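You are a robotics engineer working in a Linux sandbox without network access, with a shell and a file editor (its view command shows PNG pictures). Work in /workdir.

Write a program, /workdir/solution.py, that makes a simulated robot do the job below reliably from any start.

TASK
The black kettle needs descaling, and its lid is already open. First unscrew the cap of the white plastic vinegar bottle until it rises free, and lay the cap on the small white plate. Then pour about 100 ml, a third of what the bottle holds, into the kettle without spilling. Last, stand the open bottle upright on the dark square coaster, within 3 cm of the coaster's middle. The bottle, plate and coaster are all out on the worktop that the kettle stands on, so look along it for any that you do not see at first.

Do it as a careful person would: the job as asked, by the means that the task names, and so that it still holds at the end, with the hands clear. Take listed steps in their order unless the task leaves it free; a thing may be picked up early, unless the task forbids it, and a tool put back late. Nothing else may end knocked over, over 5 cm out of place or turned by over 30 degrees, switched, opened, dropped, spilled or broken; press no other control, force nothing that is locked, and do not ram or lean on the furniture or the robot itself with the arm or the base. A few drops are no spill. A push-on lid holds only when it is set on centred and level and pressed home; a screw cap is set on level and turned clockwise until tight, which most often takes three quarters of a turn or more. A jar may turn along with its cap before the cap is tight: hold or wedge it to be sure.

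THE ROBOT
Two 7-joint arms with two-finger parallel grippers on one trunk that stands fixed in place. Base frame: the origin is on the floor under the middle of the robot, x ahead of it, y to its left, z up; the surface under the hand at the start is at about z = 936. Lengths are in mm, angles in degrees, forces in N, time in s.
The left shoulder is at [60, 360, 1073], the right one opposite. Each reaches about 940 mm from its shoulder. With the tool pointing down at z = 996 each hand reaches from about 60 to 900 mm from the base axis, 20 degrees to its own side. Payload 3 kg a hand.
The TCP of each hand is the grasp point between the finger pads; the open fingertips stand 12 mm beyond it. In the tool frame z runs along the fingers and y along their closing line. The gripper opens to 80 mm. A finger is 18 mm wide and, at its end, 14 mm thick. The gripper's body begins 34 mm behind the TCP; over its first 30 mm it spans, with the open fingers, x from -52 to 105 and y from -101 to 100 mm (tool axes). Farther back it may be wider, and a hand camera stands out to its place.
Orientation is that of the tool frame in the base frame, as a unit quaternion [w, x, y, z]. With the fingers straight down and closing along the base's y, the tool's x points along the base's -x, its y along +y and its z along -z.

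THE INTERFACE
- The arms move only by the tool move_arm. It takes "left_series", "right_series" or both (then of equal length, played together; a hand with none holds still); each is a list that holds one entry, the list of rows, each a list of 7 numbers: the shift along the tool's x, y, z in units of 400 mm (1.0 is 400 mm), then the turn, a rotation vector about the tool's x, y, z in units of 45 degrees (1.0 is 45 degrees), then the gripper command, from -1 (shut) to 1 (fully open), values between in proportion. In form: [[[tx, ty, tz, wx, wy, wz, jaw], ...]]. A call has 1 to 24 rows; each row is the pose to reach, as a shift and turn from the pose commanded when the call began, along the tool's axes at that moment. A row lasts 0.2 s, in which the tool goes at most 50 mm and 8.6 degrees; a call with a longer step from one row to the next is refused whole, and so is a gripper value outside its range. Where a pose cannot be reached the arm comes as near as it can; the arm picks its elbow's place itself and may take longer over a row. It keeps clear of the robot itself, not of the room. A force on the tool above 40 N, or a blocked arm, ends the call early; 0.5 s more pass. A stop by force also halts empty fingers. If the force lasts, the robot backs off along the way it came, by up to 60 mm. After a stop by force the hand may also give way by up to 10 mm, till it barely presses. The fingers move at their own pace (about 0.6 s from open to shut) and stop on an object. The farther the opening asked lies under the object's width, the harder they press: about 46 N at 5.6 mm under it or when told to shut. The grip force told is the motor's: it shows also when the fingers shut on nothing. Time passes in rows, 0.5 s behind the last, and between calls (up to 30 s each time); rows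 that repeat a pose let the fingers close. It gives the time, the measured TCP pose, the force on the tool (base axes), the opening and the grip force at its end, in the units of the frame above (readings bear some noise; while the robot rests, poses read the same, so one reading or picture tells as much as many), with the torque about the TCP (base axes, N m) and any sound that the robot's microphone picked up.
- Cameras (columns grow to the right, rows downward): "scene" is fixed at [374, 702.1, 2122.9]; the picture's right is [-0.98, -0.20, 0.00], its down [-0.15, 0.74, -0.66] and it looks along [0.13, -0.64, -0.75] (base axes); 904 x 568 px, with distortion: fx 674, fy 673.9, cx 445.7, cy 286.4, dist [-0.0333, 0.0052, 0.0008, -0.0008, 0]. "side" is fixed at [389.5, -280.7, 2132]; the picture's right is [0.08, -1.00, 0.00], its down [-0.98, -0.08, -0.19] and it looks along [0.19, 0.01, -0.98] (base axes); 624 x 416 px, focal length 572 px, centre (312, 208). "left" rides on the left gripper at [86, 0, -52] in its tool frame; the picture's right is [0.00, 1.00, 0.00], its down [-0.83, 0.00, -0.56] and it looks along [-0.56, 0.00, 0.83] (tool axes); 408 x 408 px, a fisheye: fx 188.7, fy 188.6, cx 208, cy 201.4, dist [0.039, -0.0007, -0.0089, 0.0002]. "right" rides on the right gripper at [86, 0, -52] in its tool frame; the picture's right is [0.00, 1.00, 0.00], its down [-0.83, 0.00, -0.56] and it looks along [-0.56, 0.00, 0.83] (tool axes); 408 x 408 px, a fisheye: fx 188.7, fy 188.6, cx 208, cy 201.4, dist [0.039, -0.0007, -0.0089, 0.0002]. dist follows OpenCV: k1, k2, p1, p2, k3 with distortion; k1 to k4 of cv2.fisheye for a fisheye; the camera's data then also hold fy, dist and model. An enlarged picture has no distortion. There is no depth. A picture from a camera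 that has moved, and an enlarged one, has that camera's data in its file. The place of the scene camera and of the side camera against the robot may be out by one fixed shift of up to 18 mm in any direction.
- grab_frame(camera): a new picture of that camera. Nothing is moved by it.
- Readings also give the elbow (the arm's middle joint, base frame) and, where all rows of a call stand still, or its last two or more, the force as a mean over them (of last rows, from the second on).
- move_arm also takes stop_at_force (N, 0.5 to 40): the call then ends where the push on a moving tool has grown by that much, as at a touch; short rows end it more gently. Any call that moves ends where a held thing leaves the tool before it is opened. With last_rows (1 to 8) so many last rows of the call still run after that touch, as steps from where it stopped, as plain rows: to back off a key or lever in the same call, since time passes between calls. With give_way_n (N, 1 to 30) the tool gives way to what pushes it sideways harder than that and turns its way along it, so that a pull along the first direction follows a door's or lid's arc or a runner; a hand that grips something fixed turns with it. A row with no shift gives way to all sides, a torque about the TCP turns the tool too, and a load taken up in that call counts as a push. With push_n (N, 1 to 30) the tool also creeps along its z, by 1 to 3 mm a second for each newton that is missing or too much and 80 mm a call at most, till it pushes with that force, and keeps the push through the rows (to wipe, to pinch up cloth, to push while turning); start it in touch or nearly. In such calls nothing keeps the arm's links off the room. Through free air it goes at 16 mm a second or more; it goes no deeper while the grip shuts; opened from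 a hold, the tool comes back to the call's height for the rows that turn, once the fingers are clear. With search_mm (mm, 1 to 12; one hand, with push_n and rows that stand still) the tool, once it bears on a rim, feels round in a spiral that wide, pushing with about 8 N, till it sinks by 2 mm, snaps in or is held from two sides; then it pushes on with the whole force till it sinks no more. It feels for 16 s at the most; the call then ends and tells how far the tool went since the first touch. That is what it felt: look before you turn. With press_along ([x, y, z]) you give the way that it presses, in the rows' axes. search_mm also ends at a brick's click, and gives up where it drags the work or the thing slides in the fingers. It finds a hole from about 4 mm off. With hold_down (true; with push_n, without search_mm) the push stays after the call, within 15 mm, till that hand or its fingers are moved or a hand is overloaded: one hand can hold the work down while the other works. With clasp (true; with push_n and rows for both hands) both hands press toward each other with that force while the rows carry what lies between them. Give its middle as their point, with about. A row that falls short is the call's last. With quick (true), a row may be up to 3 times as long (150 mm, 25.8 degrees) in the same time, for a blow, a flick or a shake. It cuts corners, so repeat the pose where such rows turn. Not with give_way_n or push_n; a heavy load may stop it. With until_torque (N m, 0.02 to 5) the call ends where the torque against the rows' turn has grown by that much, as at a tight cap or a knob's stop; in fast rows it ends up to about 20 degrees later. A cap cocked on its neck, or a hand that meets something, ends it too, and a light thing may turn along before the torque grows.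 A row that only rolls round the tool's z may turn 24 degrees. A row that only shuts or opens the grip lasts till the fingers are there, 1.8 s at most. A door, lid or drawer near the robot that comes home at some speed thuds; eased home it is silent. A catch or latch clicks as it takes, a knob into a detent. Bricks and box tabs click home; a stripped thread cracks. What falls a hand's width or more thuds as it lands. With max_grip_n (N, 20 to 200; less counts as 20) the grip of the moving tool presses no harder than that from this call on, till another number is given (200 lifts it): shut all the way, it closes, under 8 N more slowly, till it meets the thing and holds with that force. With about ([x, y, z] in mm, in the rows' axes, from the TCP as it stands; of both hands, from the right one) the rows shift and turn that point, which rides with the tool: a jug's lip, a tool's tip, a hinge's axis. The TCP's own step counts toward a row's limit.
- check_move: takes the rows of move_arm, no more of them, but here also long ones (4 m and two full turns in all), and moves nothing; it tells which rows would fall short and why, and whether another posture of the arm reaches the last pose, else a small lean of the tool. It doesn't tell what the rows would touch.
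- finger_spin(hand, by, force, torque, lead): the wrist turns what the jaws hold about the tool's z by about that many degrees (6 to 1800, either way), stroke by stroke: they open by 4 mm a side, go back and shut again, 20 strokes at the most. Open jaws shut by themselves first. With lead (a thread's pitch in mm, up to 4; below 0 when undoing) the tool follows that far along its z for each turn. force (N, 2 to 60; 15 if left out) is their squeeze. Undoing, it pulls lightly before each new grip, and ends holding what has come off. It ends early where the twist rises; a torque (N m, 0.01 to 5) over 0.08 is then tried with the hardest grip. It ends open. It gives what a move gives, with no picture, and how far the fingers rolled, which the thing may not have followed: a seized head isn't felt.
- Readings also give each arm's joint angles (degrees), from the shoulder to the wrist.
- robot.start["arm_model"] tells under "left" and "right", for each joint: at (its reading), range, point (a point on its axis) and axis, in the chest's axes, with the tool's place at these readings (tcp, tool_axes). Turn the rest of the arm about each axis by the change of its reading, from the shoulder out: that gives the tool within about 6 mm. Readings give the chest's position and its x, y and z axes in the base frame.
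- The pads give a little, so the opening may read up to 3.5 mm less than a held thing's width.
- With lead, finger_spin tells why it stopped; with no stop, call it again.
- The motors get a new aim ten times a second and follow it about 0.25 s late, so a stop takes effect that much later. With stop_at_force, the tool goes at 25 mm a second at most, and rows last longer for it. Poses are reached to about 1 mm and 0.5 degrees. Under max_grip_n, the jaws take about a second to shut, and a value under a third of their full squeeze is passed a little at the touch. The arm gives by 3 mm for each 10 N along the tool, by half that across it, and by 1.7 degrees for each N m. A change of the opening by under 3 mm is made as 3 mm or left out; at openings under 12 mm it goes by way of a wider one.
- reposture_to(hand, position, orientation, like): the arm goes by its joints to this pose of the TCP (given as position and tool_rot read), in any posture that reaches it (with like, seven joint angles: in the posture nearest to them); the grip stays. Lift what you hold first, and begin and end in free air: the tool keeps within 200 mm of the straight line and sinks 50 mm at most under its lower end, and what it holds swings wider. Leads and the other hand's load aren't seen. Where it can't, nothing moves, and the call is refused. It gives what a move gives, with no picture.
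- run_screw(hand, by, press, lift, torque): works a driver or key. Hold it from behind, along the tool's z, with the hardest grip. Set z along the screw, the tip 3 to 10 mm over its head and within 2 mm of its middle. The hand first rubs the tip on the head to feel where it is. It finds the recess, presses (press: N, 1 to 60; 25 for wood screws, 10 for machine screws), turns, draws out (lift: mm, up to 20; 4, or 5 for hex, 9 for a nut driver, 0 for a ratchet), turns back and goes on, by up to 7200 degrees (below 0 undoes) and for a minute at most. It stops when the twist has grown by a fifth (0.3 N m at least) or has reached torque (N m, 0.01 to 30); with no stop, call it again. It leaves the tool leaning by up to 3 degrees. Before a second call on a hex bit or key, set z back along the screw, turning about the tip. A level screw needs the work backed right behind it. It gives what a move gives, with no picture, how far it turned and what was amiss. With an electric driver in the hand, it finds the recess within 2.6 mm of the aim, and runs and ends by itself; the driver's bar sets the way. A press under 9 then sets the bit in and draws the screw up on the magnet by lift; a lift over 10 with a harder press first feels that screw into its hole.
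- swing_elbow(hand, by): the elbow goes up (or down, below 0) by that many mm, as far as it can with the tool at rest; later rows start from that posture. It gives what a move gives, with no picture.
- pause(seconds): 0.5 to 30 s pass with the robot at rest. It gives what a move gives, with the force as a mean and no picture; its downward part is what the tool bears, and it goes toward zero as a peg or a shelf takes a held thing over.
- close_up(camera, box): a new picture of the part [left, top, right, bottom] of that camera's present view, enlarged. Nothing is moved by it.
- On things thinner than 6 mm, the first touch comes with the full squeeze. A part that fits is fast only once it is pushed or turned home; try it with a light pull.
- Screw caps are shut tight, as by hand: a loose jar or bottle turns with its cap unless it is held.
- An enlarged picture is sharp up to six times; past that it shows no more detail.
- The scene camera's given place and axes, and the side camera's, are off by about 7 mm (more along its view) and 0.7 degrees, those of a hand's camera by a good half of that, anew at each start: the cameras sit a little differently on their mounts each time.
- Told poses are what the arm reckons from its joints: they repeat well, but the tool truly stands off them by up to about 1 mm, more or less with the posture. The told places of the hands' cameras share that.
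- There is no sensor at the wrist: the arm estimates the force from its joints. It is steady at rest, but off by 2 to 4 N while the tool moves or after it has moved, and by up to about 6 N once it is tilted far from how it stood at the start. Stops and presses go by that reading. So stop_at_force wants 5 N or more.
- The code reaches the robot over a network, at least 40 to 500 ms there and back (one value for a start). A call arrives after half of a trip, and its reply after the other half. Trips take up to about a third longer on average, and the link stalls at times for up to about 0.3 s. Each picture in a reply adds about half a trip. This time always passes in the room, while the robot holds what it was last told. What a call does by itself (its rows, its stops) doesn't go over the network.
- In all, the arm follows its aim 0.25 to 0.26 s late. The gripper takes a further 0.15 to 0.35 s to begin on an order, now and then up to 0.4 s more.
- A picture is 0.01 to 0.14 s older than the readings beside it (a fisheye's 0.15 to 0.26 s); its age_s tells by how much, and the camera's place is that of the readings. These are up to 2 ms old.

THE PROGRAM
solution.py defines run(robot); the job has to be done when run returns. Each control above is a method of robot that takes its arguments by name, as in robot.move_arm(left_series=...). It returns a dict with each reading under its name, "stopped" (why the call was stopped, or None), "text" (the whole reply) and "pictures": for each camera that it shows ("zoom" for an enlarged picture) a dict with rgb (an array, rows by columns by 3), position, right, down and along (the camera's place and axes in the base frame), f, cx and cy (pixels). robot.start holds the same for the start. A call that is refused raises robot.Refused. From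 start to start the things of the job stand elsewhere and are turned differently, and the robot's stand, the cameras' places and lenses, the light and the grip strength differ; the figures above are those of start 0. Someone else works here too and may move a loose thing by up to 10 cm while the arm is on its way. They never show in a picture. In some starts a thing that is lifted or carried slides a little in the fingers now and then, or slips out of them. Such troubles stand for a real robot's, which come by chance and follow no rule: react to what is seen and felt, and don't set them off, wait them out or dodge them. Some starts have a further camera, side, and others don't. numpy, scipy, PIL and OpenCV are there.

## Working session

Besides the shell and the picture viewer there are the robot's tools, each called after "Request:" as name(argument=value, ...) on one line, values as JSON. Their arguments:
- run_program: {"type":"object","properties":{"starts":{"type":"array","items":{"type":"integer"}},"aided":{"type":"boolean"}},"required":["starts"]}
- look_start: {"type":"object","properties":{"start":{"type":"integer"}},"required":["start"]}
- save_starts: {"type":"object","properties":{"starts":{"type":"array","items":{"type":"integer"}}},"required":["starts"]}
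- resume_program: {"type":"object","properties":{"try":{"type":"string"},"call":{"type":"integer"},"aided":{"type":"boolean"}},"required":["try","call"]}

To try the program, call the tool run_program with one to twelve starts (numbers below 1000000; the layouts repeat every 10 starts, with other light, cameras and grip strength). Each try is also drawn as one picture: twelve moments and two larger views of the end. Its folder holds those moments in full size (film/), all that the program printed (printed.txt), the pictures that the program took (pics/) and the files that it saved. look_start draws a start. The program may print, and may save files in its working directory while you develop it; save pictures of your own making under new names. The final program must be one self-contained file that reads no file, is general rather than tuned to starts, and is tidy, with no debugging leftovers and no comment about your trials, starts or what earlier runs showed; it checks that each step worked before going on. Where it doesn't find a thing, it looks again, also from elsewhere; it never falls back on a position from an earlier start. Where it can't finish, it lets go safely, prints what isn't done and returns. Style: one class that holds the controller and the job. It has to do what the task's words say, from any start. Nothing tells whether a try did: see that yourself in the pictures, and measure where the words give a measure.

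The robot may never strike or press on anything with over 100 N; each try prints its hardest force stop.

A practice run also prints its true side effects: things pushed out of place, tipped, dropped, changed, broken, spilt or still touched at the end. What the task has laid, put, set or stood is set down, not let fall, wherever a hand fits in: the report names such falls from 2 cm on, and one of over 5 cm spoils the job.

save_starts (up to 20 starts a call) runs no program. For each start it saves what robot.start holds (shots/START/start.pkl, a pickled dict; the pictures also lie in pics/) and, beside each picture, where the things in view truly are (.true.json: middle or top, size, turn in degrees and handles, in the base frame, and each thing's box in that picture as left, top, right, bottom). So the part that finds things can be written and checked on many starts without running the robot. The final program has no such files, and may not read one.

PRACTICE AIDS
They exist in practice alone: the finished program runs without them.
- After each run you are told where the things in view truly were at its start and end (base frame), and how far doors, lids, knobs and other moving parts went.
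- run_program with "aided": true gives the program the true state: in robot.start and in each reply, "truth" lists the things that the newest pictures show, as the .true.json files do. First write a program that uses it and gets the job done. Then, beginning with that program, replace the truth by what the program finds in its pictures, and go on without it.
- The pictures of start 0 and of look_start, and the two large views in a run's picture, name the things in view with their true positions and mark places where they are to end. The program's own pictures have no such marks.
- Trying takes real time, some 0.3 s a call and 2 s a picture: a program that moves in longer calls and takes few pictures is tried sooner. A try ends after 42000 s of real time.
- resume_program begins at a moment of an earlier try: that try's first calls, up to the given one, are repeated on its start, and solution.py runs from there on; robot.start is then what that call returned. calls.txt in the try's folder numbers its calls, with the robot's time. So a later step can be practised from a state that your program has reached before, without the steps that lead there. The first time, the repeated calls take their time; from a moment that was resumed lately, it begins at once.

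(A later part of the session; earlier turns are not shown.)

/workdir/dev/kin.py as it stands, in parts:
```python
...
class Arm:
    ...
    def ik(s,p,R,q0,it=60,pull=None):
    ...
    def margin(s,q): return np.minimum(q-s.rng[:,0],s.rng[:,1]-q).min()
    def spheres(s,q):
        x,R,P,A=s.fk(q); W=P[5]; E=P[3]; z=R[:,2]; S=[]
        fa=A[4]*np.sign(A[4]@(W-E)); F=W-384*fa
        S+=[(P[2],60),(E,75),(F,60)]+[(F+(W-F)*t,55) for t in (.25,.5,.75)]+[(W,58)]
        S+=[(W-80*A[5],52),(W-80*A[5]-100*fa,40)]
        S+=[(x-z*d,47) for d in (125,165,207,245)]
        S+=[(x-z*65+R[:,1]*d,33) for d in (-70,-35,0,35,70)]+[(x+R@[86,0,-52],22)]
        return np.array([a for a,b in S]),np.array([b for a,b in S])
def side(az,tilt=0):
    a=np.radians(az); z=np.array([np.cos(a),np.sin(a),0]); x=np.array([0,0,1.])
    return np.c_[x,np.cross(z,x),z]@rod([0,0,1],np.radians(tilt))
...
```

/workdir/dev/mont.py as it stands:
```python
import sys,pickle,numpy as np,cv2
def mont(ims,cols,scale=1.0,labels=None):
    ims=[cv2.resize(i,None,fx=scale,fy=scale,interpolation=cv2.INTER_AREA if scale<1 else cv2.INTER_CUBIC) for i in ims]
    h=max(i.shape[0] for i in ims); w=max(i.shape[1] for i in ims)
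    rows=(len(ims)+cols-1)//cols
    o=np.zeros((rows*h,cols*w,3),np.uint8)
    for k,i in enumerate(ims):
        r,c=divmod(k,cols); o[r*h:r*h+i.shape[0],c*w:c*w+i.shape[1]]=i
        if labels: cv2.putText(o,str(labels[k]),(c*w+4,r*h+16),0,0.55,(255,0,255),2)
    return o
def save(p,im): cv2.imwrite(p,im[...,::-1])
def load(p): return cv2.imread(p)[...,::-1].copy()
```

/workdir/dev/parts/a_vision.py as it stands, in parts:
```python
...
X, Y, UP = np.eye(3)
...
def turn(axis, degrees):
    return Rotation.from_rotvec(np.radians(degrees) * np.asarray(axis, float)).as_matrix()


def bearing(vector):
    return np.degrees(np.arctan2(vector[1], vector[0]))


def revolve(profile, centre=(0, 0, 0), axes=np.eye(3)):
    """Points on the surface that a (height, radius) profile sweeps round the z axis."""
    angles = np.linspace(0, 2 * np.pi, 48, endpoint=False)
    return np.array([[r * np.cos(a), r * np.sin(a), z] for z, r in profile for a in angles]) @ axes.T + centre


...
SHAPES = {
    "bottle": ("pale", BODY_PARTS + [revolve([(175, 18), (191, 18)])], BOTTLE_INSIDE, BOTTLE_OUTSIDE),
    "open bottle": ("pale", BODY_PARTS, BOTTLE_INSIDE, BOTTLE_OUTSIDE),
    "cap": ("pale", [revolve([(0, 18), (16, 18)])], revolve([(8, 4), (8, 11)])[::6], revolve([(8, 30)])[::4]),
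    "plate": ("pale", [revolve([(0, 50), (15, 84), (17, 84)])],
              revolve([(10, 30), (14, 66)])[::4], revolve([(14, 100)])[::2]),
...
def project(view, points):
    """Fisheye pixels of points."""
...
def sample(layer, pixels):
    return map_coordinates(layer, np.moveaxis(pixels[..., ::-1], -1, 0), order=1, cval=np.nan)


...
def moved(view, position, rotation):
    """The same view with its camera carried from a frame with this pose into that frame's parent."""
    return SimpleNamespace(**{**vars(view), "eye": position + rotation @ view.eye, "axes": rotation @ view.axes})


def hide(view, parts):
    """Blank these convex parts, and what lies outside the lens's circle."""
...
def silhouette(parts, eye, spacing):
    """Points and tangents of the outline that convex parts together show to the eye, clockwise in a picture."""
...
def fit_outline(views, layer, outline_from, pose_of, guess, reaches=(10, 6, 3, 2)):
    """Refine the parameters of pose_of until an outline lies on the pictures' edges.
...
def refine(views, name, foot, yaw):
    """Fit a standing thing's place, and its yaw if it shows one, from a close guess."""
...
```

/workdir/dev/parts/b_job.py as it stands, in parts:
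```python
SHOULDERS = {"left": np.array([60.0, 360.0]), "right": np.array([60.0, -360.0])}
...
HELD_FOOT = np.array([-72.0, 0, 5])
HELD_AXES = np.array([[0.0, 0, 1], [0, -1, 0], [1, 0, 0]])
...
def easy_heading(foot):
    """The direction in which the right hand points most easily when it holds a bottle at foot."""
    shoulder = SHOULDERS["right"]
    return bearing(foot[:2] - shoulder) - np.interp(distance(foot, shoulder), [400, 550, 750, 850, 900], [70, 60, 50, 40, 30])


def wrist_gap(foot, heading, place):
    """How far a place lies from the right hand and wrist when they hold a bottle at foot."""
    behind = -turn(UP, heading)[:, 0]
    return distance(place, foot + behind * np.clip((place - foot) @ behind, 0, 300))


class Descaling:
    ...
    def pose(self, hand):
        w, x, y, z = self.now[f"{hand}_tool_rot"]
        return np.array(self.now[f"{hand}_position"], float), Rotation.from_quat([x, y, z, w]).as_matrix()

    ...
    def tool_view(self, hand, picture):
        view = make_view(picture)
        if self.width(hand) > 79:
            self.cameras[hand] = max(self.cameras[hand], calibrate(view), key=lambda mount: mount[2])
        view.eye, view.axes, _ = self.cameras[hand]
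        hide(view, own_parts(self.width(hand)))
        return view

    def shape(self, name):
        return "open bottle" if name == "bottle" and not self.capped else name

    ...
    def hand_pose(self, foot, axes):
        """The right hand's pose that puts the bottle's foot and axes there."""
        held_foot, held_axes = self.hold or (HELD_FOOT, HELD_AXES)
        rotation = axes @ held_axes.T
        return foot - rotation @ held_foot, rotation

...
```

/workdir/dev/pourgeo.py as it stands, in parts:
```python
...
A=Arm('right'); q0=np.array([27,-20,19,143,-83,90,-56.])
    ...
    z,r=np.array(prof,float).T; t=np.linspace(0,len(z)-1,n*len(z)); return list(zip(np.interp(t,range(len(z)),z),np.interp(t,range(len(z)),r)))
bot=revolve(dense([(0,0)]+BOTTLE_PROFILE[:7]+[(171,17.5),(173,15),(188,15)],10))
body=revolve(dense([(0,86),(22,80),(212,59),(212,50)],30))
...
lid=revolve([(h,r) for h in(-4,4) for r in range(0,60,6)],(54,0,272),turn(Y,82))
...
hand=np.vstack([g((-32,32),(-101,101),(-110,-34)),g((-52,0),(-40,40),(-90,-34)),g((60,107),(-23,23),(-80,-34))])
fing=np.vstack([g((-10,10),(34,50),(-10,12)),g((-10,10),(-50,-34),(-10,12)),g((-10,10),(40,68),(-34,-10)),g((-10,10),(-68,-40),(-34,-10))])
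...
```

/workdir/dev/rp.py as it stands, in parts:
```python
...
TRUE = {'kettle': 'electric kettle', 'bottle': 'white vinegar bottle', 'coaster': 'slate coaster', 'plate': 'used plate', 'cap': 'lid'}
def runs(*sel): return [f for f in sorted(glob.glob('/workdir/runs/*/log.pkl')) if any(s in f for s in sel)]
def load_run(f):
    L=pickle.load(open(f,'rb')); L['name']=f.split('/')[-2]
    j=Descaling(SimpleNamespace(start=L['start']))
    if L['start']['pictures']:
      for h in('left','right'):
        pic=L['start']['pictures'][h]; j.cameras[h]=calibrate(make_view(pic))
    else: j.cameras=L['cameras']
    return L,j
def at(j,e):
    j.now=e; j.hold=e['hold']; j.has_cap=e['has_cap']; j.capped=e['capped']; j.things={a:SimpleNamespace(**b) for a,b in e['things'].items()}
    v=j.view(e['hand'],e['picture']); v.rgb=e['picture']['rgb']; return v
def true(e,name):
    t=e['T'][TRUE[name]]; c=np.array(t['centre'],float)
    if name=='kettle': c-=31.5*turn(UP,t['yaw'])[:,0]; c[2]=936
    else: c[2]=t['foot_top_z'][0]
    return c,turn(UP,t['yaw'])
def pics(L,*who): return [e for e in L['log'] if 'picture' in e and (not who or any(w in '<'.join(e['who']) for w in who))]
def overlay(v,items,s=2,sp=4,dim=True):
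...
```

View /workdir/view/a.png

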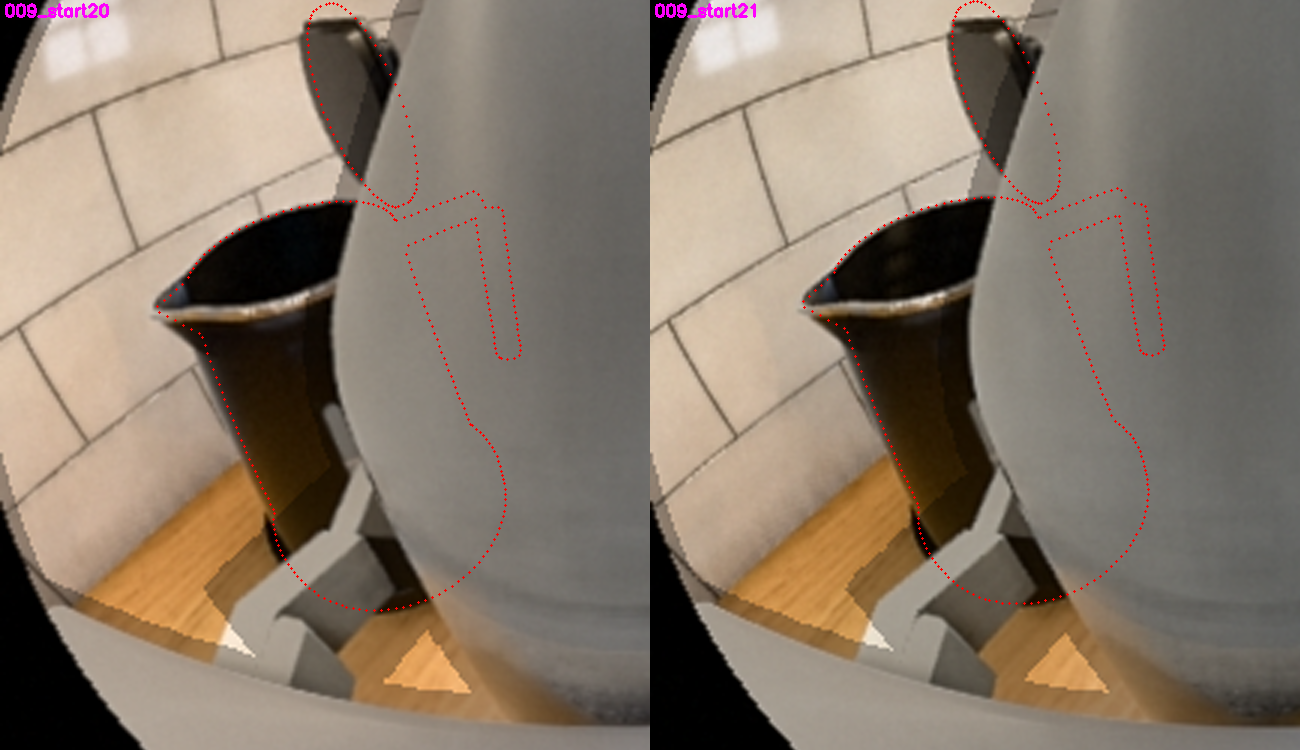

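```bash
cd /workdir/dev; cat > s3.py <<'E'
from rp import *
L,j=load_run(runs('009_start20')[0]); e=pics(L,'view<stays<pour')[0]; at(j,e)
j.hold=(HELD_FOOT+[0,0,1.5],HELD_AXES)
v0=j.tool_view('right',e['picture']); hide(v0,[part*[1.06,1.06,1]@j.hold[1].T+j.hold[0] for part in SHAPES['open bottle'][1]])
K=np.array([845,-490,936.]); parts=[p@turn(UP,-105).T+K for p in SHAPES['kettle'][1]]
for off in ([-235,70],[-260,100],[-290,130],[-260,160],[-290,200],[-230,200]):
  for h in (35,60,100,175):
    s=''
    for az in (-60,-70,-75,-80,-85,-90,-95):
        p,R=j.hand_pose(K+[*off,h],turn(UP,az)); v=moved(v0,p,R)
        P,_=silhouette(parts,v.eye,5); s+=' %.2f'%np.isfinite(sample(v.layers['pale'],project(v,P))).mean()
    print(off,h,s)
E
python3 s3.py
cat > s4.py <<'E'
from rp import *
def fit(j,view):
    parts = SHAPES[j.shape("bottle")][1]
    res=[fit_outline([view], None, lambda eye: silhouette(parts, eye, 2.0), lambda p:(HELD_FOOT+[p[0],0,p[1]],HELD_AXES), [-s,1.5],(10,6,3,2)) for s in range(0,41,8)]
    return res
for f in runs('009','010'):
    L,j=load_run(f)
    for e in pics(L,'measure_hold'):
        at(j,e); view=j.tool_view('right',e['picture']); t0=time.time(); res=fit(j,view); p,s=max(res,key=lambda r:r[1])
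        P,R=j.pose('right'); b=(np.array(e['T'][TRUE['bottle']]['centre'])-P)@R-[22,0,5]
        wrong=[r[1] for r in res if abs(r[0][0]-p[0])>3]
        print(L['name'][-2:],e['n'],'true',b[[0,2]],'err',p-b[[0,2]],'%.2f'%s,'wrong %.2f'%max(wrong+[0]),len(wrong),'%.1fs'%(time.time()-t0))
E
python3 s4.py
```

```text
[-235, 70] 35  0.54 0.58 0.60 0.60 0.61 0.51 0.45
[-235, 70] 60  0.54 0.61 0.61 0.61 0.60 0.52 0.47
[-235, 70] 100  0.46 0.57 0.62 0.64 0.59 0.57 0.50
[-235, 70] 175  0.30 0.41 0.48 0.56 0.61 0.61 0.58
[-260, 100] 35  0.55 0.65 0.69 0.71 0.70 0.67 0.54
[-260, 100] 60  0.54 0.69 0.73 0.74 0.74 0.72 0.55
[-260, 100] 100  0.45 0.59 0.66 0.72 0.72 0.70 0.56
[-260, 100] 175  0.30 0.43 0.51 0.58 0.69 0.73 0.67
[-290, 130] 35  0.54 0.73 0.76 0.79 0.77 0.70 0.58
[-290, 130] 60  0.53 0.70 0.80 0.82 0.79 0.74 0.64
[-290, 130] 100  0.44 0.63 0.72 0.83 0.90 0.83 0.72
[-290, 130] 175  0.31 0.47 0.54 0.62 0.74 0.87 0.76
[-260, 160] 35  0.35 0.57 0.67 0.74 0.77 0.76 0.73
[-260, 160] 60  0.30 0.55 0.64 0.74 0.82 0.80 0.78
[-260, 160] 100  0.23 0.50 0.58 0.66 0.75 0.84 0.78
[-260, 160] 175  0.08 0.35 0.41 0.50 0.58 0.66 0.82
[-290, 200] 35  0.27 0.56 0.67 0.81 0.85 0.84 0.78
[-290, 200] 60  0.23 0.54 0.63 0.77 0.88 0.88 0.82
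[-290, 200] 100  0.20 0.47 0.59 0.69 0.81 0.92 0.93
[-290, 200] 175  0.05 0.36 0.44 0.54 0.64 0.74 0.86
[-230, 200] 35  0.11 0.36 0.47 0.58 0.71 0.77 0.78
[-230, 200] 60  0.10 0.33 0.45 0.57 0.69 0.80 0.83
[-230, 200] 100  0.05 0.26 0.42 0.52 0.61 0.70 0.80
[-230, 200] 175  0.00 0.11 0.30 0.36 0.43 0.52 0.61
20 15 true [-0.5  1.3] err [-0.4  0.1] 0.87 wrong 0.39 4 0.2s
20 18 true [-0.6  2.1] err [-0.  -0.5] 0.91 wrong 0.37 4 0.2s
20 52 true [-0.7  1.5] err [-0.3 -0.2] 0.84 wrong 0.35 3 0.1s
20 56 true [-1.   2.5] err [ 0.5 -0.7] 0.80 wrong 0.31 4 0.1s
20 58 true [-0.6  2.2] err [-0.  -0.4] 0.85 wrong 0.33 3 0.2s
20 64 true [-0.1  2.1] err [-0.8 -0.7] 0.90 wrong 0.41 3 0.2s
21 15 true [-0.3  1.7] err [-0.3  0.6] 0.82 wrong 0.31 3 0.2s
21 18 true [0.1 1.6] err [-0.7  0.8] 0.90 wrong 0.36 4 0.2s
21 66 true [-0.7  1.2] err [-0.2  1. ] 0.87 wrong 0.40 3 0.2s
21 70 true [-0.2  1.6] err [-0.5  0.7] 0.88 wrong 0.34 3 0.2s
21 72 true [-0.1  1.1] err [-1.   0.9] 0.83 wrong 0.34 4 0.2s
21 78 true [-0.2  2. ] err [-1.  -0.2] 0.87 wrong 0.44 4 0.2s
22 15 true [-0.7  0.9] err [-0.1  0.8] 0.72 wrong 0.31 4 0.2s
22 18 true [-0.3  0.7] err [-0.4  1. ] 0.73 wrong 0.36 4 0.2s
22 42 true [-0.9  0.7] err [-0.   0.8] 0.76 wrong 0.36 4 0.2s
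22 46 true [-0.5  1.1] err [-0.8 -0.3] 0.62 wrong 0.26 4 0.2s
22 48 true [-0.3  1.6] err [-1.  -0.1] 0.82 wrong 0.38 4 0.2s
22 54 true [-1.   1.5] err [-1.8 -0.7] 0.77 wrong 0.40 4 0.2s
23 15 true [0.3 1.6] err [-1.1 -0.8] 0.76 wrong 0.31 4 0.2s
23 18 true [-26.    0.4] err [0.4 1.1] 0.55 wrong 0.29 3 0.2s
24 15 true [0.  0.6] err [-0.4 -0.1] 0.73 wrong 0.38 4 0.2s
24 18 true [-0.1  0.7] err [ 0.  -0.3] 0.79 wrong 0.43 4 0.2s
24 42 true [-0.1  0.7] err [0.8 0.1] 0.67 wrong 0.37 3 0.2s
24 46 true [0.9 0.3] err [-1.4 -0.1] 0.73 wrong 0.34 4 0.2s
24 48 true [-2.7 -0.9] err [-0.2  0.1] 0.79 wrong 0.41 3 0.2s
24 54 true [-15.8  -1.9] err [-0.9 -0.6] 0.70 wrong 0.40 3 0.2s
25 15 true [-1.  1.] err [-0.8  1. ] 0.63 wrong 0.31 3 0.1s
25 18 true [-1.5  1.1] err [0.1 0.7] 0.72 wrong 0.43 4 0.1s
25 42 true [-1.   0.6] err [-0.3  1.4] 0.73 wrong 0.44 4 0.2s
25 46 true [-1.4  0.6] err [-0.3  1.2] 0.74 wrong 0.35 4 0.2s
25 48 true [-0.8  1.3] err [-1.7  0.5] 0.74 wrong 0.43 4 0.2s
25 54 true [-1.2  1. ] err [-2.3  0.4] 0.74 wrong 0.42 3 0.2s
26 15 true [-0.1  1.8] err [0.5 1.2] 0.65 wrong 0.27 4 0.2s
26 18 true [-0.8  1.8] err [0.7 0.9] 0.58 wrong 0.35 4 0.2s
26 42 true [-0.8  1.8] err [-0.4  0.5] 0.69 wrong 0.35 4 0.1s
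26 46 true [-0.9  2.3] err [-0.5  0.2] 0.74 wrong 0.29 4 0.2s
26 48 true [-0.5  1.6] err [-0.5  0.9] 0.78 wrong 0.36 4 0.2s
26 54 true [-0.6  1.5] err [-0.7  0.5] 0.71 wrong 0.34 4 0.2s
27 15 true [-0.2  1.4] err [0.4 0.9] 0.67 wrong 0.27 3 0.2s
27 18 true [-0.7  0.9] err [0.3 0.7] 0.70 wrong 0.23 4 0.2s
27 42 true [-0.5  2.1] err [1.5 1. ] 0.80 wrong 0.41 4 0.2s
27 46 true [-5.8  5. ] err [0.4 1.3] 0.73 wrong 0.33 3 0.2s
27 48 true [-10.3   5.2] err [0.4 1. ] 0.77 wrong 0.41 3 0.2s
27 54 true [-10.5   5.2] err [-0.7 -0.8] 0.84 wrong 0.44 3 0.2s
28 15 true [-0.8  0.2] err [-1.9  0.3] 0.84 wrong 0.34 4 0.2s
28 18 true [-1.1 -0.2] err [-0.9  1. ] 0.83 wrong 0.36 4 0.2s
28 42 true [-0.8  0.7] err [-1.   0.7] 0.93 wrong 0.39 4 0.2s
28 46 true [-1.4  0.4] err [-0.3  1.6] 0.87 wrong 0.31 4 0.2s
28 48 true [-1.2  0.7] err [-0.8  0.6] 0.90 wrong 0.36 4 0.2s
28 54 true [-9.6  0.8] err [-0.5  3.6] 0.67 wrong 0.38 4 0.2s
29 15 true [-0.2  1.1] err [-0.1  0.4] 0.83 wrong 0.31 4 0.2s
29 18 true [-10.7   1.5] err [-0.1  2.2] 0.68 wrong 0.40 3 0.2s
29 42 true [-10.9   1. ] err [-0.5  0.4] 0.71 wrong 0.39 4 0.2s
29 46 true [-17.2   1.7] err [-1.5 -0.7] 0.63 wrong 0.28 3 0.2s
29 48 true [-22.3   1.8] err [-0.4  5.2] 0.52 wrong 0.36 3 0.2s
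29 54 true [-23.3   1.5] err [-0.7  0.4] 0.60 wrong 0.30 3 0.2s
```

```bash
cd /workdir/dev; sed -i 's/BOTTLE_PROFILE\[:7\]/BOTTLE_PROFILE/' pourgeo.py; cat > s5.py <<'E'
from pourgeo import *
for K in ([795,-540,936],[895,-440,936]):
    K=np.array(K,float); Rk=turn(UP,-105); tb=cKDTree(np.vstack([body,spout])@Rk.T+K); tl=cKDTree(lid@Rk.T+K)
    az=-100
    for H in (72,82,92,102):
      q=q0.copy(); _,_,p1,R1=at(K,az,0,H=H)
      for u in np.linspace(0,1,10): q,e=A.ik(np.array([480,-220,1200])*(1-u)+u*p1,side(-50*(1-u)+az*u),q,it=20)
      rows=[]
      for t in (0,30,50,62,70,76,80,84,88,92,96):
        f,Rb,p,R=at(K,az,t,H=H,ahead=6.5); q,e=A.ik(p,R,q,it=40); C,r=A.spheres(q)
        cup=np.min(np.hypot(np.maximum(K[0]-142-C[:,0],0),np.maximum(1370-C[:,2],0))-r)
        B=bot@Rb.T+f; Hh=hand@R.T+p; Fg=fing@R.T+p
        rows.append([t,cup,tb.query(B)[0].min(),tl.query(B)[0].min(),tb.query(Hh)[0].min(),tb.query(Fg)[0].min(),tl.query(Hh)[0].min(),A.margin(q)])
      print('K',K,'H',H)
      for n,r in zip('t cup bot-rim bot-lid hand-k fing-k hand-lid margin'.split(),np.array(rows).T):
        if K[0]==795 or n in('cup','margin'): print('  %9s'%n,r)
E
python3 s5.py; cat kin.py | head -60
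```

```text
K [ 795. -540.  936.] H 72
          t [ 0. 30. 50. 62. 70. 76. 80. 84. 88. 92. 96.]
        cup [40. 33. 31. 33. 35. 31. 29. 24. 19. 14.  9.]
    bot-rim [116.  95.  56.  29.  13.  13.  12.  14.  15.  16.  18.]
    bot-lid [130.  90.  44.  34.  30.  30.  30.  30.  29.  29.  29.]
     hand-k [65. 43. 29. 19. 16. 24. 21. 20. 19. 16. 15.]
     fing-k [93. 73. 56. 44. 38. 45. 50. 56. 61. 66. 69.]
   hand-lid [109. 108.  93.  91.  91.  92.  92.  92.  92.  92.  92.]
     margin [60. 64. 70. 73. 73. 73. 69. 65. 60. 56. 51.]
K [ 795. -540.  936.] H 82
          t [ 0. 30. 50. 62. 70. 76. 80. 84. 88. 92. 96.]
        cup [35. 25. 24. 29. 32. 29. 28. 23. 19. 15. 10.]
    bot-rim [116.  95.  56.  29.  13.  13.  12.  14.  15.  16.  18.]
    bot-lid [130.  90.  44.  34.  30.  30.  30.  30.  29.  29.  29.]
     hand-k [66. 42. 23. 14. 10. 17. 21. 20. 18. 16. 14.]
     fing-k [97. 69. 50. 36. 29. 36. 41. 46. 52. 56. 59.]
   hand-lid [109. 104.  91.  90.  91.  92.  92.  92.  92.  92.  92.]
     margin [61. 66. 72. 73. 73. 72. 68. 64. 59. 55. 50.]
K [ 795. -540.  936.] H 92
          t [ 0. 30. 50. 62. 70. 76. 80. 84. 88. 92. 96.]
        cup [30. 17. 18. 25. 27. 27. 27. 23. 20. 16. 12.]
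    bot-rim [116.  95.  56.  29.  13.  13.  12.  14.  15.  16.  18.]
    bot-lid [130.  90.  44.  34.  30.  30.  30.  30.  29.  29.  29.]
     hand-k [69. 42. 18.  7.  5. 10. 14. 20. 17. 14. 11.]
     fing-k [100.  66.  43.  28.  21.  27.  31.  37.  42.  46.  49.]
   hand-lid [109. 101.  90.  90.  91.  92.  92.  92.  92.  92.  92.]
     margin [61. 67. 73. 73. 73. 71. 67. 63. 59. 54. 50.]
K [ 795. -540.  936.] H 102
          t [ 0. 30. 50. 62. 70. 76. 80. 84. 88. 92. 96.]
        cup [26.  9. 12. 21. 21. 21. 21. 21. 20. 17. 14.]
    bot-rim [116.  95.  56.  29.  13.  13.  12.  14.  15.  16.  18.]
    bot-lid [130.  90.  44.  34.  30.  30.  30.  30.  29.  29.  29.]
     hand-k [73. 42. 13.  3.  1.  4.  7. 13. 17. 13. 10.]
     fing-k [105.  65.  37.  20.  12.  18.  22.  28.  32.  36.  39.]
   hand-lid [109.  98.  90.  90.  91.  92.  92.  93.  93.  93.  92.]
     margin [61. 69. 73. 73. 72. 70. 66. 62. 58. 53. 49.]
K [ 895. -440.  936.] H 72
        cup [53. 46. 43. 44. 47. 43. 41. 36. 32. 28. 23.]
     margin [62. 62. 59. 54. 50. 50. 51. 51. 47. 42. 38.]
K [ 895. -440.  936.] H 82
        cup [48. 39. 37. 41. 46. 43. 41. 37. 33. 30. 25.]
     margin [62. 62. 58. 52. 45. 46. 46. 46. 45. 40. 35.]
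K [ 895. -440.  936.] H 92
        cup [44. 32. 31. 38. 46. 44. 43. 39. 36. 33. 29.]
     margin [61. 62. 56. 48. 39. 39. 39. 39. 39. 37. 33.]
K [ 895. -440.  936.] H 102
        cup [40. 25. 26. 36. 48. 47. 47. 44. 41. 39. 36.]
     margin [61. 62. 54. 42. 30. 30. 29. 30. 30. 29. 28.]
import numpy as np
from scipy.spatial.transform import Rotation as Rot
from geo import start
M=start(0)['arm_model']; CH=np.array([0,0,1073.])
def rod(a,t):
    K=np.array([[0,-a[2],a[1]],[a[2],0,-a[0]],[-a[1],a[0],0]]); return np.eye(3)+np.sin(t)*K+(1-np.cos(t))*K@K
class Arm:
    def __init__(s,h):
        m=M[h]; s.h=h; s.at=np.array(m['at']); s.rng=np.array(m['range']); s.p=np.array(m['point'])+CH
        s.a=np.array(m['axis']); s.a/=np.linalg.norm(s.a,axis=1)[:,None]; s.tcp=np.array(m['tcp'])+CH; s.R=Rot.from_matrix(np.array(m['tool_axes']).T).as_matrix()
    def fk(s,q):
        R=np.eye(3); t=np.zeros(3); P=[];A=[]
        for i in range(7):
            P.append(R@s.p[i]+t); A.append(R@s.a[i])
            r=rod(s.a[i],np.radians(q[i]-s.at[i])); t=t+R@(s.p[i]-r@s.p[i]); R=R@r
        return R@s.tcp+t,R@s.R,np.array(P),np.array(A)
    def ik(s,p,R,q0,it=60,pull=None):
        q=np.array(q0,float)
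        for k in range(it):
            x,r,P,A=s.fk(q)
            e=np.r_[(p-x)/300,Rot.from_matrix(R@r.T).as_rotvec()]
            J=np.vstack([np.cross(A,x-P).T/300,A.T])
            Ji=J.T@np.linalg.inv(J@J.T+1e-4*np.eye(6))
            d=Ji@e
            if pull is not None and k<it-10: d+=(np.eye(7)-Ji@J)@np.radians(pull-q)*0.3
            n=np.abs(d).max(); 
            if n>0.3: d*=0.3/n
            q=np.clip(q+np.degrees(d),s.rng[:,0],s.rng[:,1])
            if np.abs(e).max()<1e-4 and (pull is None or n<1e-3): break
        return q,np.abs(e).max()
    def margin(s,q): return np.minimum(q-s.rng[:,0],s.rng[:,1]-q).min()
    def spheres(s,q):
        x,R,P,A=s.fk(q); W=P[5]; E=P[3]; z=R[:,2]; S=[]
        fa=A[4]*np.sign(A[4]@(W-E)); F=W-384*fa
        S+=[(P[2],60),(E,75),(F,60)]+[(F+(W-F)*t,55) for t in (.25,.5,.75)]+[(W,58)]
        S+=[(W-80*A[5],52),(W-80*A[5]-100*fa,40)]
        S+=[(x-z*d,47) for d in (125,165,207,245)]
        S+=[(x-z*65+R[:,1]*d,33) for d in (-70,-35,0,35,70)]+[(x+R@[86,0,-52],22)]
        return np.array([a for a,b in S]),np.array([b for a,b in S])
def side(az,tilt=0):
    a=np.radians(az); z=np.array([np.cos(a),np.sin(a),0]); x=np.array([0,0,1.])
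    return np.c_[x,np.cross(z,x),z]@rod([0,0,1],np.radians(tilt))
def down(yaw=0): return rod([0,0,1],np.radians(yaw))@np.diag([-1.,1,-1])
def family(arm,p,R,n=150,seed=0):
    rs=np.random.RandomState(seed); out=[]
    for i in range(n):
        q,e=arm.ik(np.array(p,float),R,rs.uniform(arm.rng[:,0],arm.rng[:,1]))
        if e<1e-3: out.append(q)
    return out
```

```bash
cd /workdir/dev; cat > s6.py <<'E'
from rp import *
from kin import Arm
import json
A=Arm('right')
for f in runs('009','010'):
    L,j=load_run(f)
    es=[e for e in L['log'] if e['who'][:3]==['lower_to_touch','set_down','stand_on_coaster']]
    e0=L['log'][-1]; T={n:true(e0,n)[0] for n in ('plate','coaster','kettle')}
    b0=true(L['log'][0],'bottle')[0]
    s=f"{L['name'][-2:]} K{T['kettle'][:2]} B{b0[:2]} P{T['plate'][:2]} C{T['coaster'][:2]}"
    if es:
        e=es[0]; j.now=e; p,R=j.pose('right'); C,r=A.spheres(np.array(e['right_joint angles'])); C[:,2]-=p[2]-1014
        pts=np.vstack([revolve([(17,84),(12,70)],T['plate']),revolve([(24,18),(24,0)],T['plate'])])
        d=np.linalg.norm(C[:,None]-pts[None],axis=2)-r[:,None]; i,k=np.unravel_index(d.argmin(),d.shape)
        s+=f" head {bearing(R[:,2]):.0f} z {p[2]:.0f} gap {wrist_gap(T['coaster'],bearing(R[:,2]),T['plate']):.0f} clear {d.min():.0f} sphere {i} {'cap' if k>=96 else 'rim'} low {(C[:,2]-r).min():.0f} q {np.array(e['right_joint angles']).round()}"
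    print(s)
E
python3 s6.py
cat > s7.py <<'E'
from rp import *
ims=[];lab=[]
for f in runs('009','010'):
    L,j=load_run(f)
    for e in pics(L):
        if e['who']==['view','lay_cap']:
            v=at(j,e); t=true(e,'cap')[0]; r=refine([v],'cap',t+[3,-3,0],0); w=max(refine([v],'cap',t+o,0).support for o in ([25,0,0],[0,25,0],[-25,0,0],[0,-25,0]))
            print(L['name'],(r.foot-t)[:2],round(r.support,2),'wrong',round(w,2)); ims.append(overlay(v,[('cap',t,np.eye(3))],1,8)); lab.append(L['name'])
    for e in pics(L,'measure_hold')[:3]:
        at(j,e); view=j.tool_view('right',e['picture'])
        s=[max(fit_outline([view], None, lambda eye: silhouette(SHAPES[n][1], eye, 2.0), lambda p:(HELD_FOOT+[p[0],0,p[1]],HELD_AXES), [-s,1.5],(10,6,3,2))[1] for s in range(0,41,8)) for n in('bottle','open bottle')]
        print('    capped',e['capped'],np.round(s,2).tolist(),end='')
    print()
save('/workdir/view/a.png',mont(ims[:6],3,1,lab[:6]))
E
python3 s7.py
```

```text
20 K[ 845.2 -490.6] B[ 597. -189.] P[537. 140.] C[656. -63.] head -22 z 1015 gap 143 clear 36 sphere 11 rim low 967 q [  27.   24.   15.  118. -115.   78.  -38.]
21 K[ 895.2 -439.6] B[ 804. -113.] P[586. 207.] C[711.  32.] head -13 z 1014 gap 143 clear 37 sphere 13 rim low 967 q [  32.   34.   12.  101. -121.   69.  -42.]
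22 K[ 845.2 -489.6] B[ 468. -205.] P[432. 157.] C[523. -11.] head -22 z 1015 gap 123 clear 24 sphere 9 rim low 962 q [  33.   18.   26.  130. -104.   91.  -35.]
23 K[ 795.2 -539.6] B[ 479. -286.] P[422. 109.] C[ 520. -119.]
24 K[ 895.2 -440.6] B[ 598. -104.] P[522. 200.] C[702.  19.] head -10 z 1030 gap 148 clear 43 sphere 11 rim low 965 q [  27.   30.   15.  106. -125.   68.  -40.]
25 K[ 895.2 -439.6] B[ 807. -103.] P[613. 160.] C[826. 100.] head 15 z 1015 gap 114 clear 19 sphere 11 rim low 964 q [  26.   53.   10.   66. -150.   36.  -33.]
26 K[ 795.2 -540.6] B[ 591. -279.] P[489.  74.] C[ 540. -130.] head -31 z 1015 gap 150 clear 33 sphere 13 rim low 962 q [  27.   10.   20.  139. -103.   88.  -32.]
27 K[ 795.2 -439.6] B[ 666. -124.] P[426. 151.] C[615.  31.] head -3 z 1026 gap 108 clear 27 sphere 10 rim low 973 q [  30.   19.   18.  122. -123.   67.  -36.]
28 K[ 895.2 -439.6] B[ 637. -186.] P[494. 190.] C[648. -30.] head -20 z 1024 gap 153 clear 46 sphere 11 rim low 963 q [  29.   24.   16.  117. -115.   79.  -38.]
29 K[ 845.2 -440.6] B[ 720. -210.] P[534.  85.] C[735.  35.] head -22 z 1037 gap 30 clear -3 sphere 11 cap low 954 q [  32.   40.   13.   91. -115.   78.  -49.]
009_start20 [ 1.1 -0.2] 0.77 wrong 0.23
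    capped True [0.87, 0.88]    capped True [0.91, 0.93]    capped False [0.84, 0.84]
009_start21 [0.1 0.5] 0.56 wrong 0.25
    capped True [0.82, 0.8]    capped True [0.9, 0.85]    capped False [0.87, 0.87]
010_start22 [-0.2  0.5] 0.87 wrong 0.19
    capped True [0.72, 0.65]    capped True [0.73, 0.7]    capped False [0.71, 0.76]
    capped True [0.76, 0.77]    capped True [0.55, 0.47]
010_start24 [ 0.3 -0. ] 0.76 wrong 0.23
    capped True [0.73, 0.7]    capped True [0.79, 0.79]    capped False [0.66, 0.67]
010_start25 [-0.1 -0.1] 0.63 wrong 0.22
    capped True [0.63, 0.67]    capped True [0.72, 0.73]    capped False [0.66, 0.73]
010_start26 [ 0.3 -0.7] 0.6 wrong 0.27
    capped True [0.65, 0.68]    capped True [0.58, 0.69]    capped False [0.66, 0.69]
010_start27 [1.1 0.1] 0.88 wrong 0.31
    capped True [0.67, 0.66]    capped True [0.7, 0.73]    capped False [0.72, 0.8]
010_start28 [ 0.5 -0.3] 0.73 wrong 0.23
    capped True [0.84, 0.79]    capped True [0.83, 0.75]    capped False [0.77, 0.93]
010_start29 [-0.1 -1. ] 0.57 wrong 0.28
    capped True [0.83, 0.73]    capped True [0.68, 0.63]    capped False [0.63, 0.71]
```

View /workdir/view/a.png

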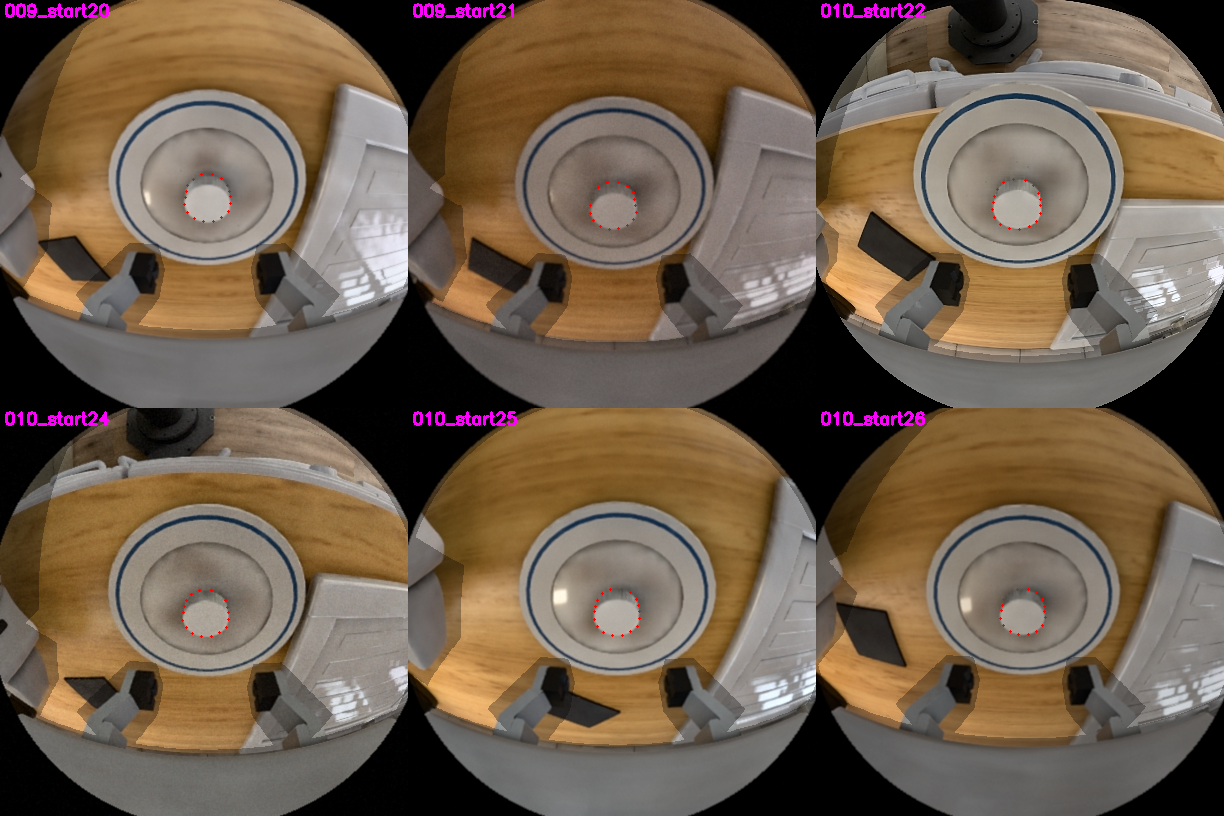

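```bash
cd /workdir/dev; python3 - <<'E'
import json,numpy as np
L=json.load(open('/workdir/runs/005_start6/log.json'))
for l in L[-52:-25]: print(l[0],l[1],round(l[2],2),l[3],l[4])
E
head -20 ../runs/005_start6/calls.txt | cut -c1-200; tail -50 ../runs/005_start6/calls.txt | head -12| cut -c1-200
cat > s8.py <<'E'
from rp import *
from kin import Arm,side
A=Arm('right'); q0=np.array([27,-20,19,143,-83,90,-56.])
for foot in ([735,35],[826,100],[615,31],[523,-11],[520,-119],[468,-205],[780,100],[650,100]):
    foot=np.array([*foot,1014.]); e=easy_heading(foot); b=bearing(foot[:2]-SHOULDERS['right']); s=''
    for h in np.arange(e-5,min(e+31,b-9),5):
        q=q0.copy()
        for u in np.linspace(0,1,12): q,err=A.ik(np.array([480,-220,1100])*(1-u)+u*foot,side(-50*(1-u)+h*u),q,it=20)
        C,r=A.spheres(q); s+=f" | {h:.0f}: e{err:.2f} m{A.margin(q):.0f} q4 {q[3]:.0f} q6 {q[5]:.0f} low{(C[:,2]-r).min():.0f}"
    print(foot[:2],round(b),s)
E
python3 s8.py
```

```text
roll-1 168.0 70.36 [1.4, 1.9, -3.3] [1.49, 1.92, -3.43]
p 169.2 70.36 [1.6, 1.9, -3.4] [1.48, 1.93, -3.42]
p 170.3 70.36 [1.5, 1.9, -3.4] [1.48, 1.93, -3.41]
roll7 171.1 77.17 [2.4, 1.5, -3.2] None
p 172.3 76.95 [2.2, 1.6, -3.2] [2.22, 1.54, -3.2]
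p 173.4 76.95 [2.2, 1.5, -3.2] [2.24, 1.52, -3.18]
p 174.6 76.95 [2.3, 1.5, -3.2] [2.23, 1.52, -3.18]
roll8 175.4 84.77 [1.0, 1.3, -4.8] None
p 176.5 84.94 [0.9, 1.3, -4.2] [0.86, 1.27, -4.17]
p 177.7 84.94 [0.9, 1.3, -4.0] [0.88, 1.26, -4.06]
p 178.8 84.94 [0.9, 1.2, -4.0] [0.88, 1.27, -3.99]
p 179.9 84.94 [0.9, 1.3, -3.9] [0.88, 1.27, -3.93]
p 181.1 84.94 [0.9, 1.3, -3.9] [0.86, 1.26, -3.89]
p 182.2 84.94 [0.9, 1.2, -3.8] [0.87, 1.25, -3.85]
p 183.4 84.94 [0.9, 1.3, -3.8] [0.88, 1.26, -3.83]
p 184.5 84.94 [0.9, 1.2, -3.8] [0.9, 1.26, -3.8]
p 185.7 84.94 [0.9, 1.2, -3.8] [0.91, 1.26, -3.79]
p 186.8 84.94 [0.9, 1.2, -3.8] [0.9, 1.27, -3.79]
p 187.9 84.94 [0.9, 1.2, -3.8] [0.9, 1.26, -3.79]
p 189.1 84.94 [0.9, 1.3, -3.8] [0.91, 1.25, -3.79]
p 190.2 84.94 [0.9, 1.2, -3.8] [0.92, 1.25, -3.77]
p 191.3 84.94 [1.0, 1.3, -3.8] [0.91, 1.25, -3.77]
p 192.5 84.94 [0.9, 1.3, -3.7] [0.91, 1.25, -3.79]
p 193.6 84.94 [0.9, 1.2, -3.7] [0.91, 1.25, -3.78]
p 194.7 84.94 [1.0, 1.2, -3.8] [0.91, 1.24, -3.77]
p 195.9 84.94 [0.9, 1.2, -3.7] [0.9, 1.23, -3.76]
p 197.1 84.94 [0.8, 1.2, -3.7] [0.89, 1.24, -3.76]
1 2.8 s move_arm
2 5.5 s reposture_to
3 5.7 s grab_frame
4 7.5 s move_arm
5 9.4 s move_arm
6 9.5 s grab_frame
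7 9.8 s grab_frame
8 11.7 s move_arm
9 11.8 s grab_frame
10 13.7 s move_arm
11 15.9 s pause
12 17.8 s move_arm
13 18.0 s grab_frame
14 18.2 s close_up
15 19.7 s move_arm
16 21.8 s pause
17 23.9 s move_arm
18 26.0 s pause
19 28.1 s move_arm
20 30.2 s pause
112 170.3 s pause
113 171.1 s move_arm
114 172.3 s pause
115 173.4 s pause
116 174.6 s pause
117 175.4 s move_arm
118 176.5 s pause
119 177.7 s pause
120 178.8 s pause
121 179.9 s pause
122 181.1 s pause
123 182.2 s pause
[735.  35.] 30  | -21: e0.00 m48 q4 90 q6 77 low967 | -16: e0.00 m44 q4 93 q6 73 low967 | -11: e0.00 m39 q4 96 q6 68 low967 | -6: e0.00 m34 q4 98 q6 64 low967 | -1: e0.00 m29 q4 99 q6 60 low967 | 4: e0.00 m23 q4 100 q6 56 low967 | 9: e0.00 m17 q4 101 q6 53 low967 | 14: e0.00 m10 q4 101 q6 49 low967
[826. 100.] 31  | -5: e0.00 m35 q4 62 q6 55 low967 | -0: e0.00 m31 q4 64 q6 50 low967 | 5: e0.00 m26 q4 65 q6 45 low967 | 10: e0.00 m20 q4 65 q6 41 low967 | 15: e0.00 m13 q4 65 q6 36 low967 | 20: e0.00 m5 q4 64 q6 32 low967
[615.  31.] 35  | -23: e0.00 m55 q4 110 q6 88 low967 | -18: e0.00 m51 q4 113 q6 83 low967 | -13: e0.00 m47 q4 116 q6 79 low967 | -8: e0.00 m42 q4 118 q6 75 low967 | -3: e0.00 m37 q4 120 q6 71 low967 | 2: e0.00 m31 q4 122 q6 67 low967 | 7: e0.00 m25 q4 123 q6 64 low967 | 12: e0.00 m18 q4 124 q6 61 low967
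[523. -11.] 37  | -27: e0.00 m48 q4 126 q6 93 low967 | -22: e0.00 m45 q4 129 q6 89 low967 | -17: e0.00 m42 q4 132 q6 85 low967 | -12: e0.00 m39 q4 135 q6 81 low967 | -7: e0.00 m37 q4 137 q6 77 low967 | -2: e0.00 m35 q4 139 q6 74 low967 | 3: e0.00 m33 q4 141 q6 70 low967 | 8: e0.00 m27 q4 142 q6 67 low967
[ 520. -119.] 28  | -39: e0.00 m40 q4 134 q6 95 low967 | -34: e0.00 m37 q4 137 q6 91 low967 | -29: e0.00 m34 q4 140 q6 87 low967 | -24: e0.00 m31 q4 143 q6 83 low967 | -19: e0.00 m28 q4 146 q6 80 low967 | -14: e0.00 m26 q4 148 q6 76 low967 | -9: e0.00 m24 q4 150 q6 73 low967 | -4: e0.00 m22 q4 152 q6 70 low967
[ 468. -205.] 21  | -52: e0.00 m30 q4 144 q6 98 low967 | -47: e0.00 m27 q4 147 q6 94 low967 | -42: e0.00 m24 q4 150 q6 91 low967 | -37: e0.00 m21 q4 153 q6 87 low967 | -32: e0.00 m18 q4 156 q6 84 low967 | -27: e0.00 m15 q4 159 q6 80 low967 | -22: e0.00 m13 q4 161 q6 77 low967 | -17: e0.00 m10 q4 164 q6 74 low967
[780. 100.] 33  | -12: e0.00 m41 q4 73 q6 66 low967 | -7: e0.00 m36 q4 76 q6 62 low967 | -2: e0.00 m32 q4 78 q6 57 low967 | 3: e0.00 m27 q4 79 q6 52 low967 | 8: e0.00 m21 q4 80 q6 48 low967 | 13: e0.00 m14 q4 81 q6 44 low967 | 18: e0.00 m7 q4 80 q6 40 low967 | 23: e0.01 m0 q4 80 q6 37 low967
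[650. 100.] 38  | -17: e0.00 m49 q4 97 q6 83 low967 | -12: e0.00 m45 q4 100 q6 78 low967 | -7: e0.00 m41 q4 103 q6 74 low967 | -2: e0.00 m37 q4 105 q6 70 low967 | 3: e0.00 m31 q4 107 q6 66 low967 | 8: e0.00 m26 q4 108 q6 62 low967 | 13: e0.00 m20 q4 109 q6 58 low967 | 18: e0.00 m13 q4 110 q6 55 low967
```

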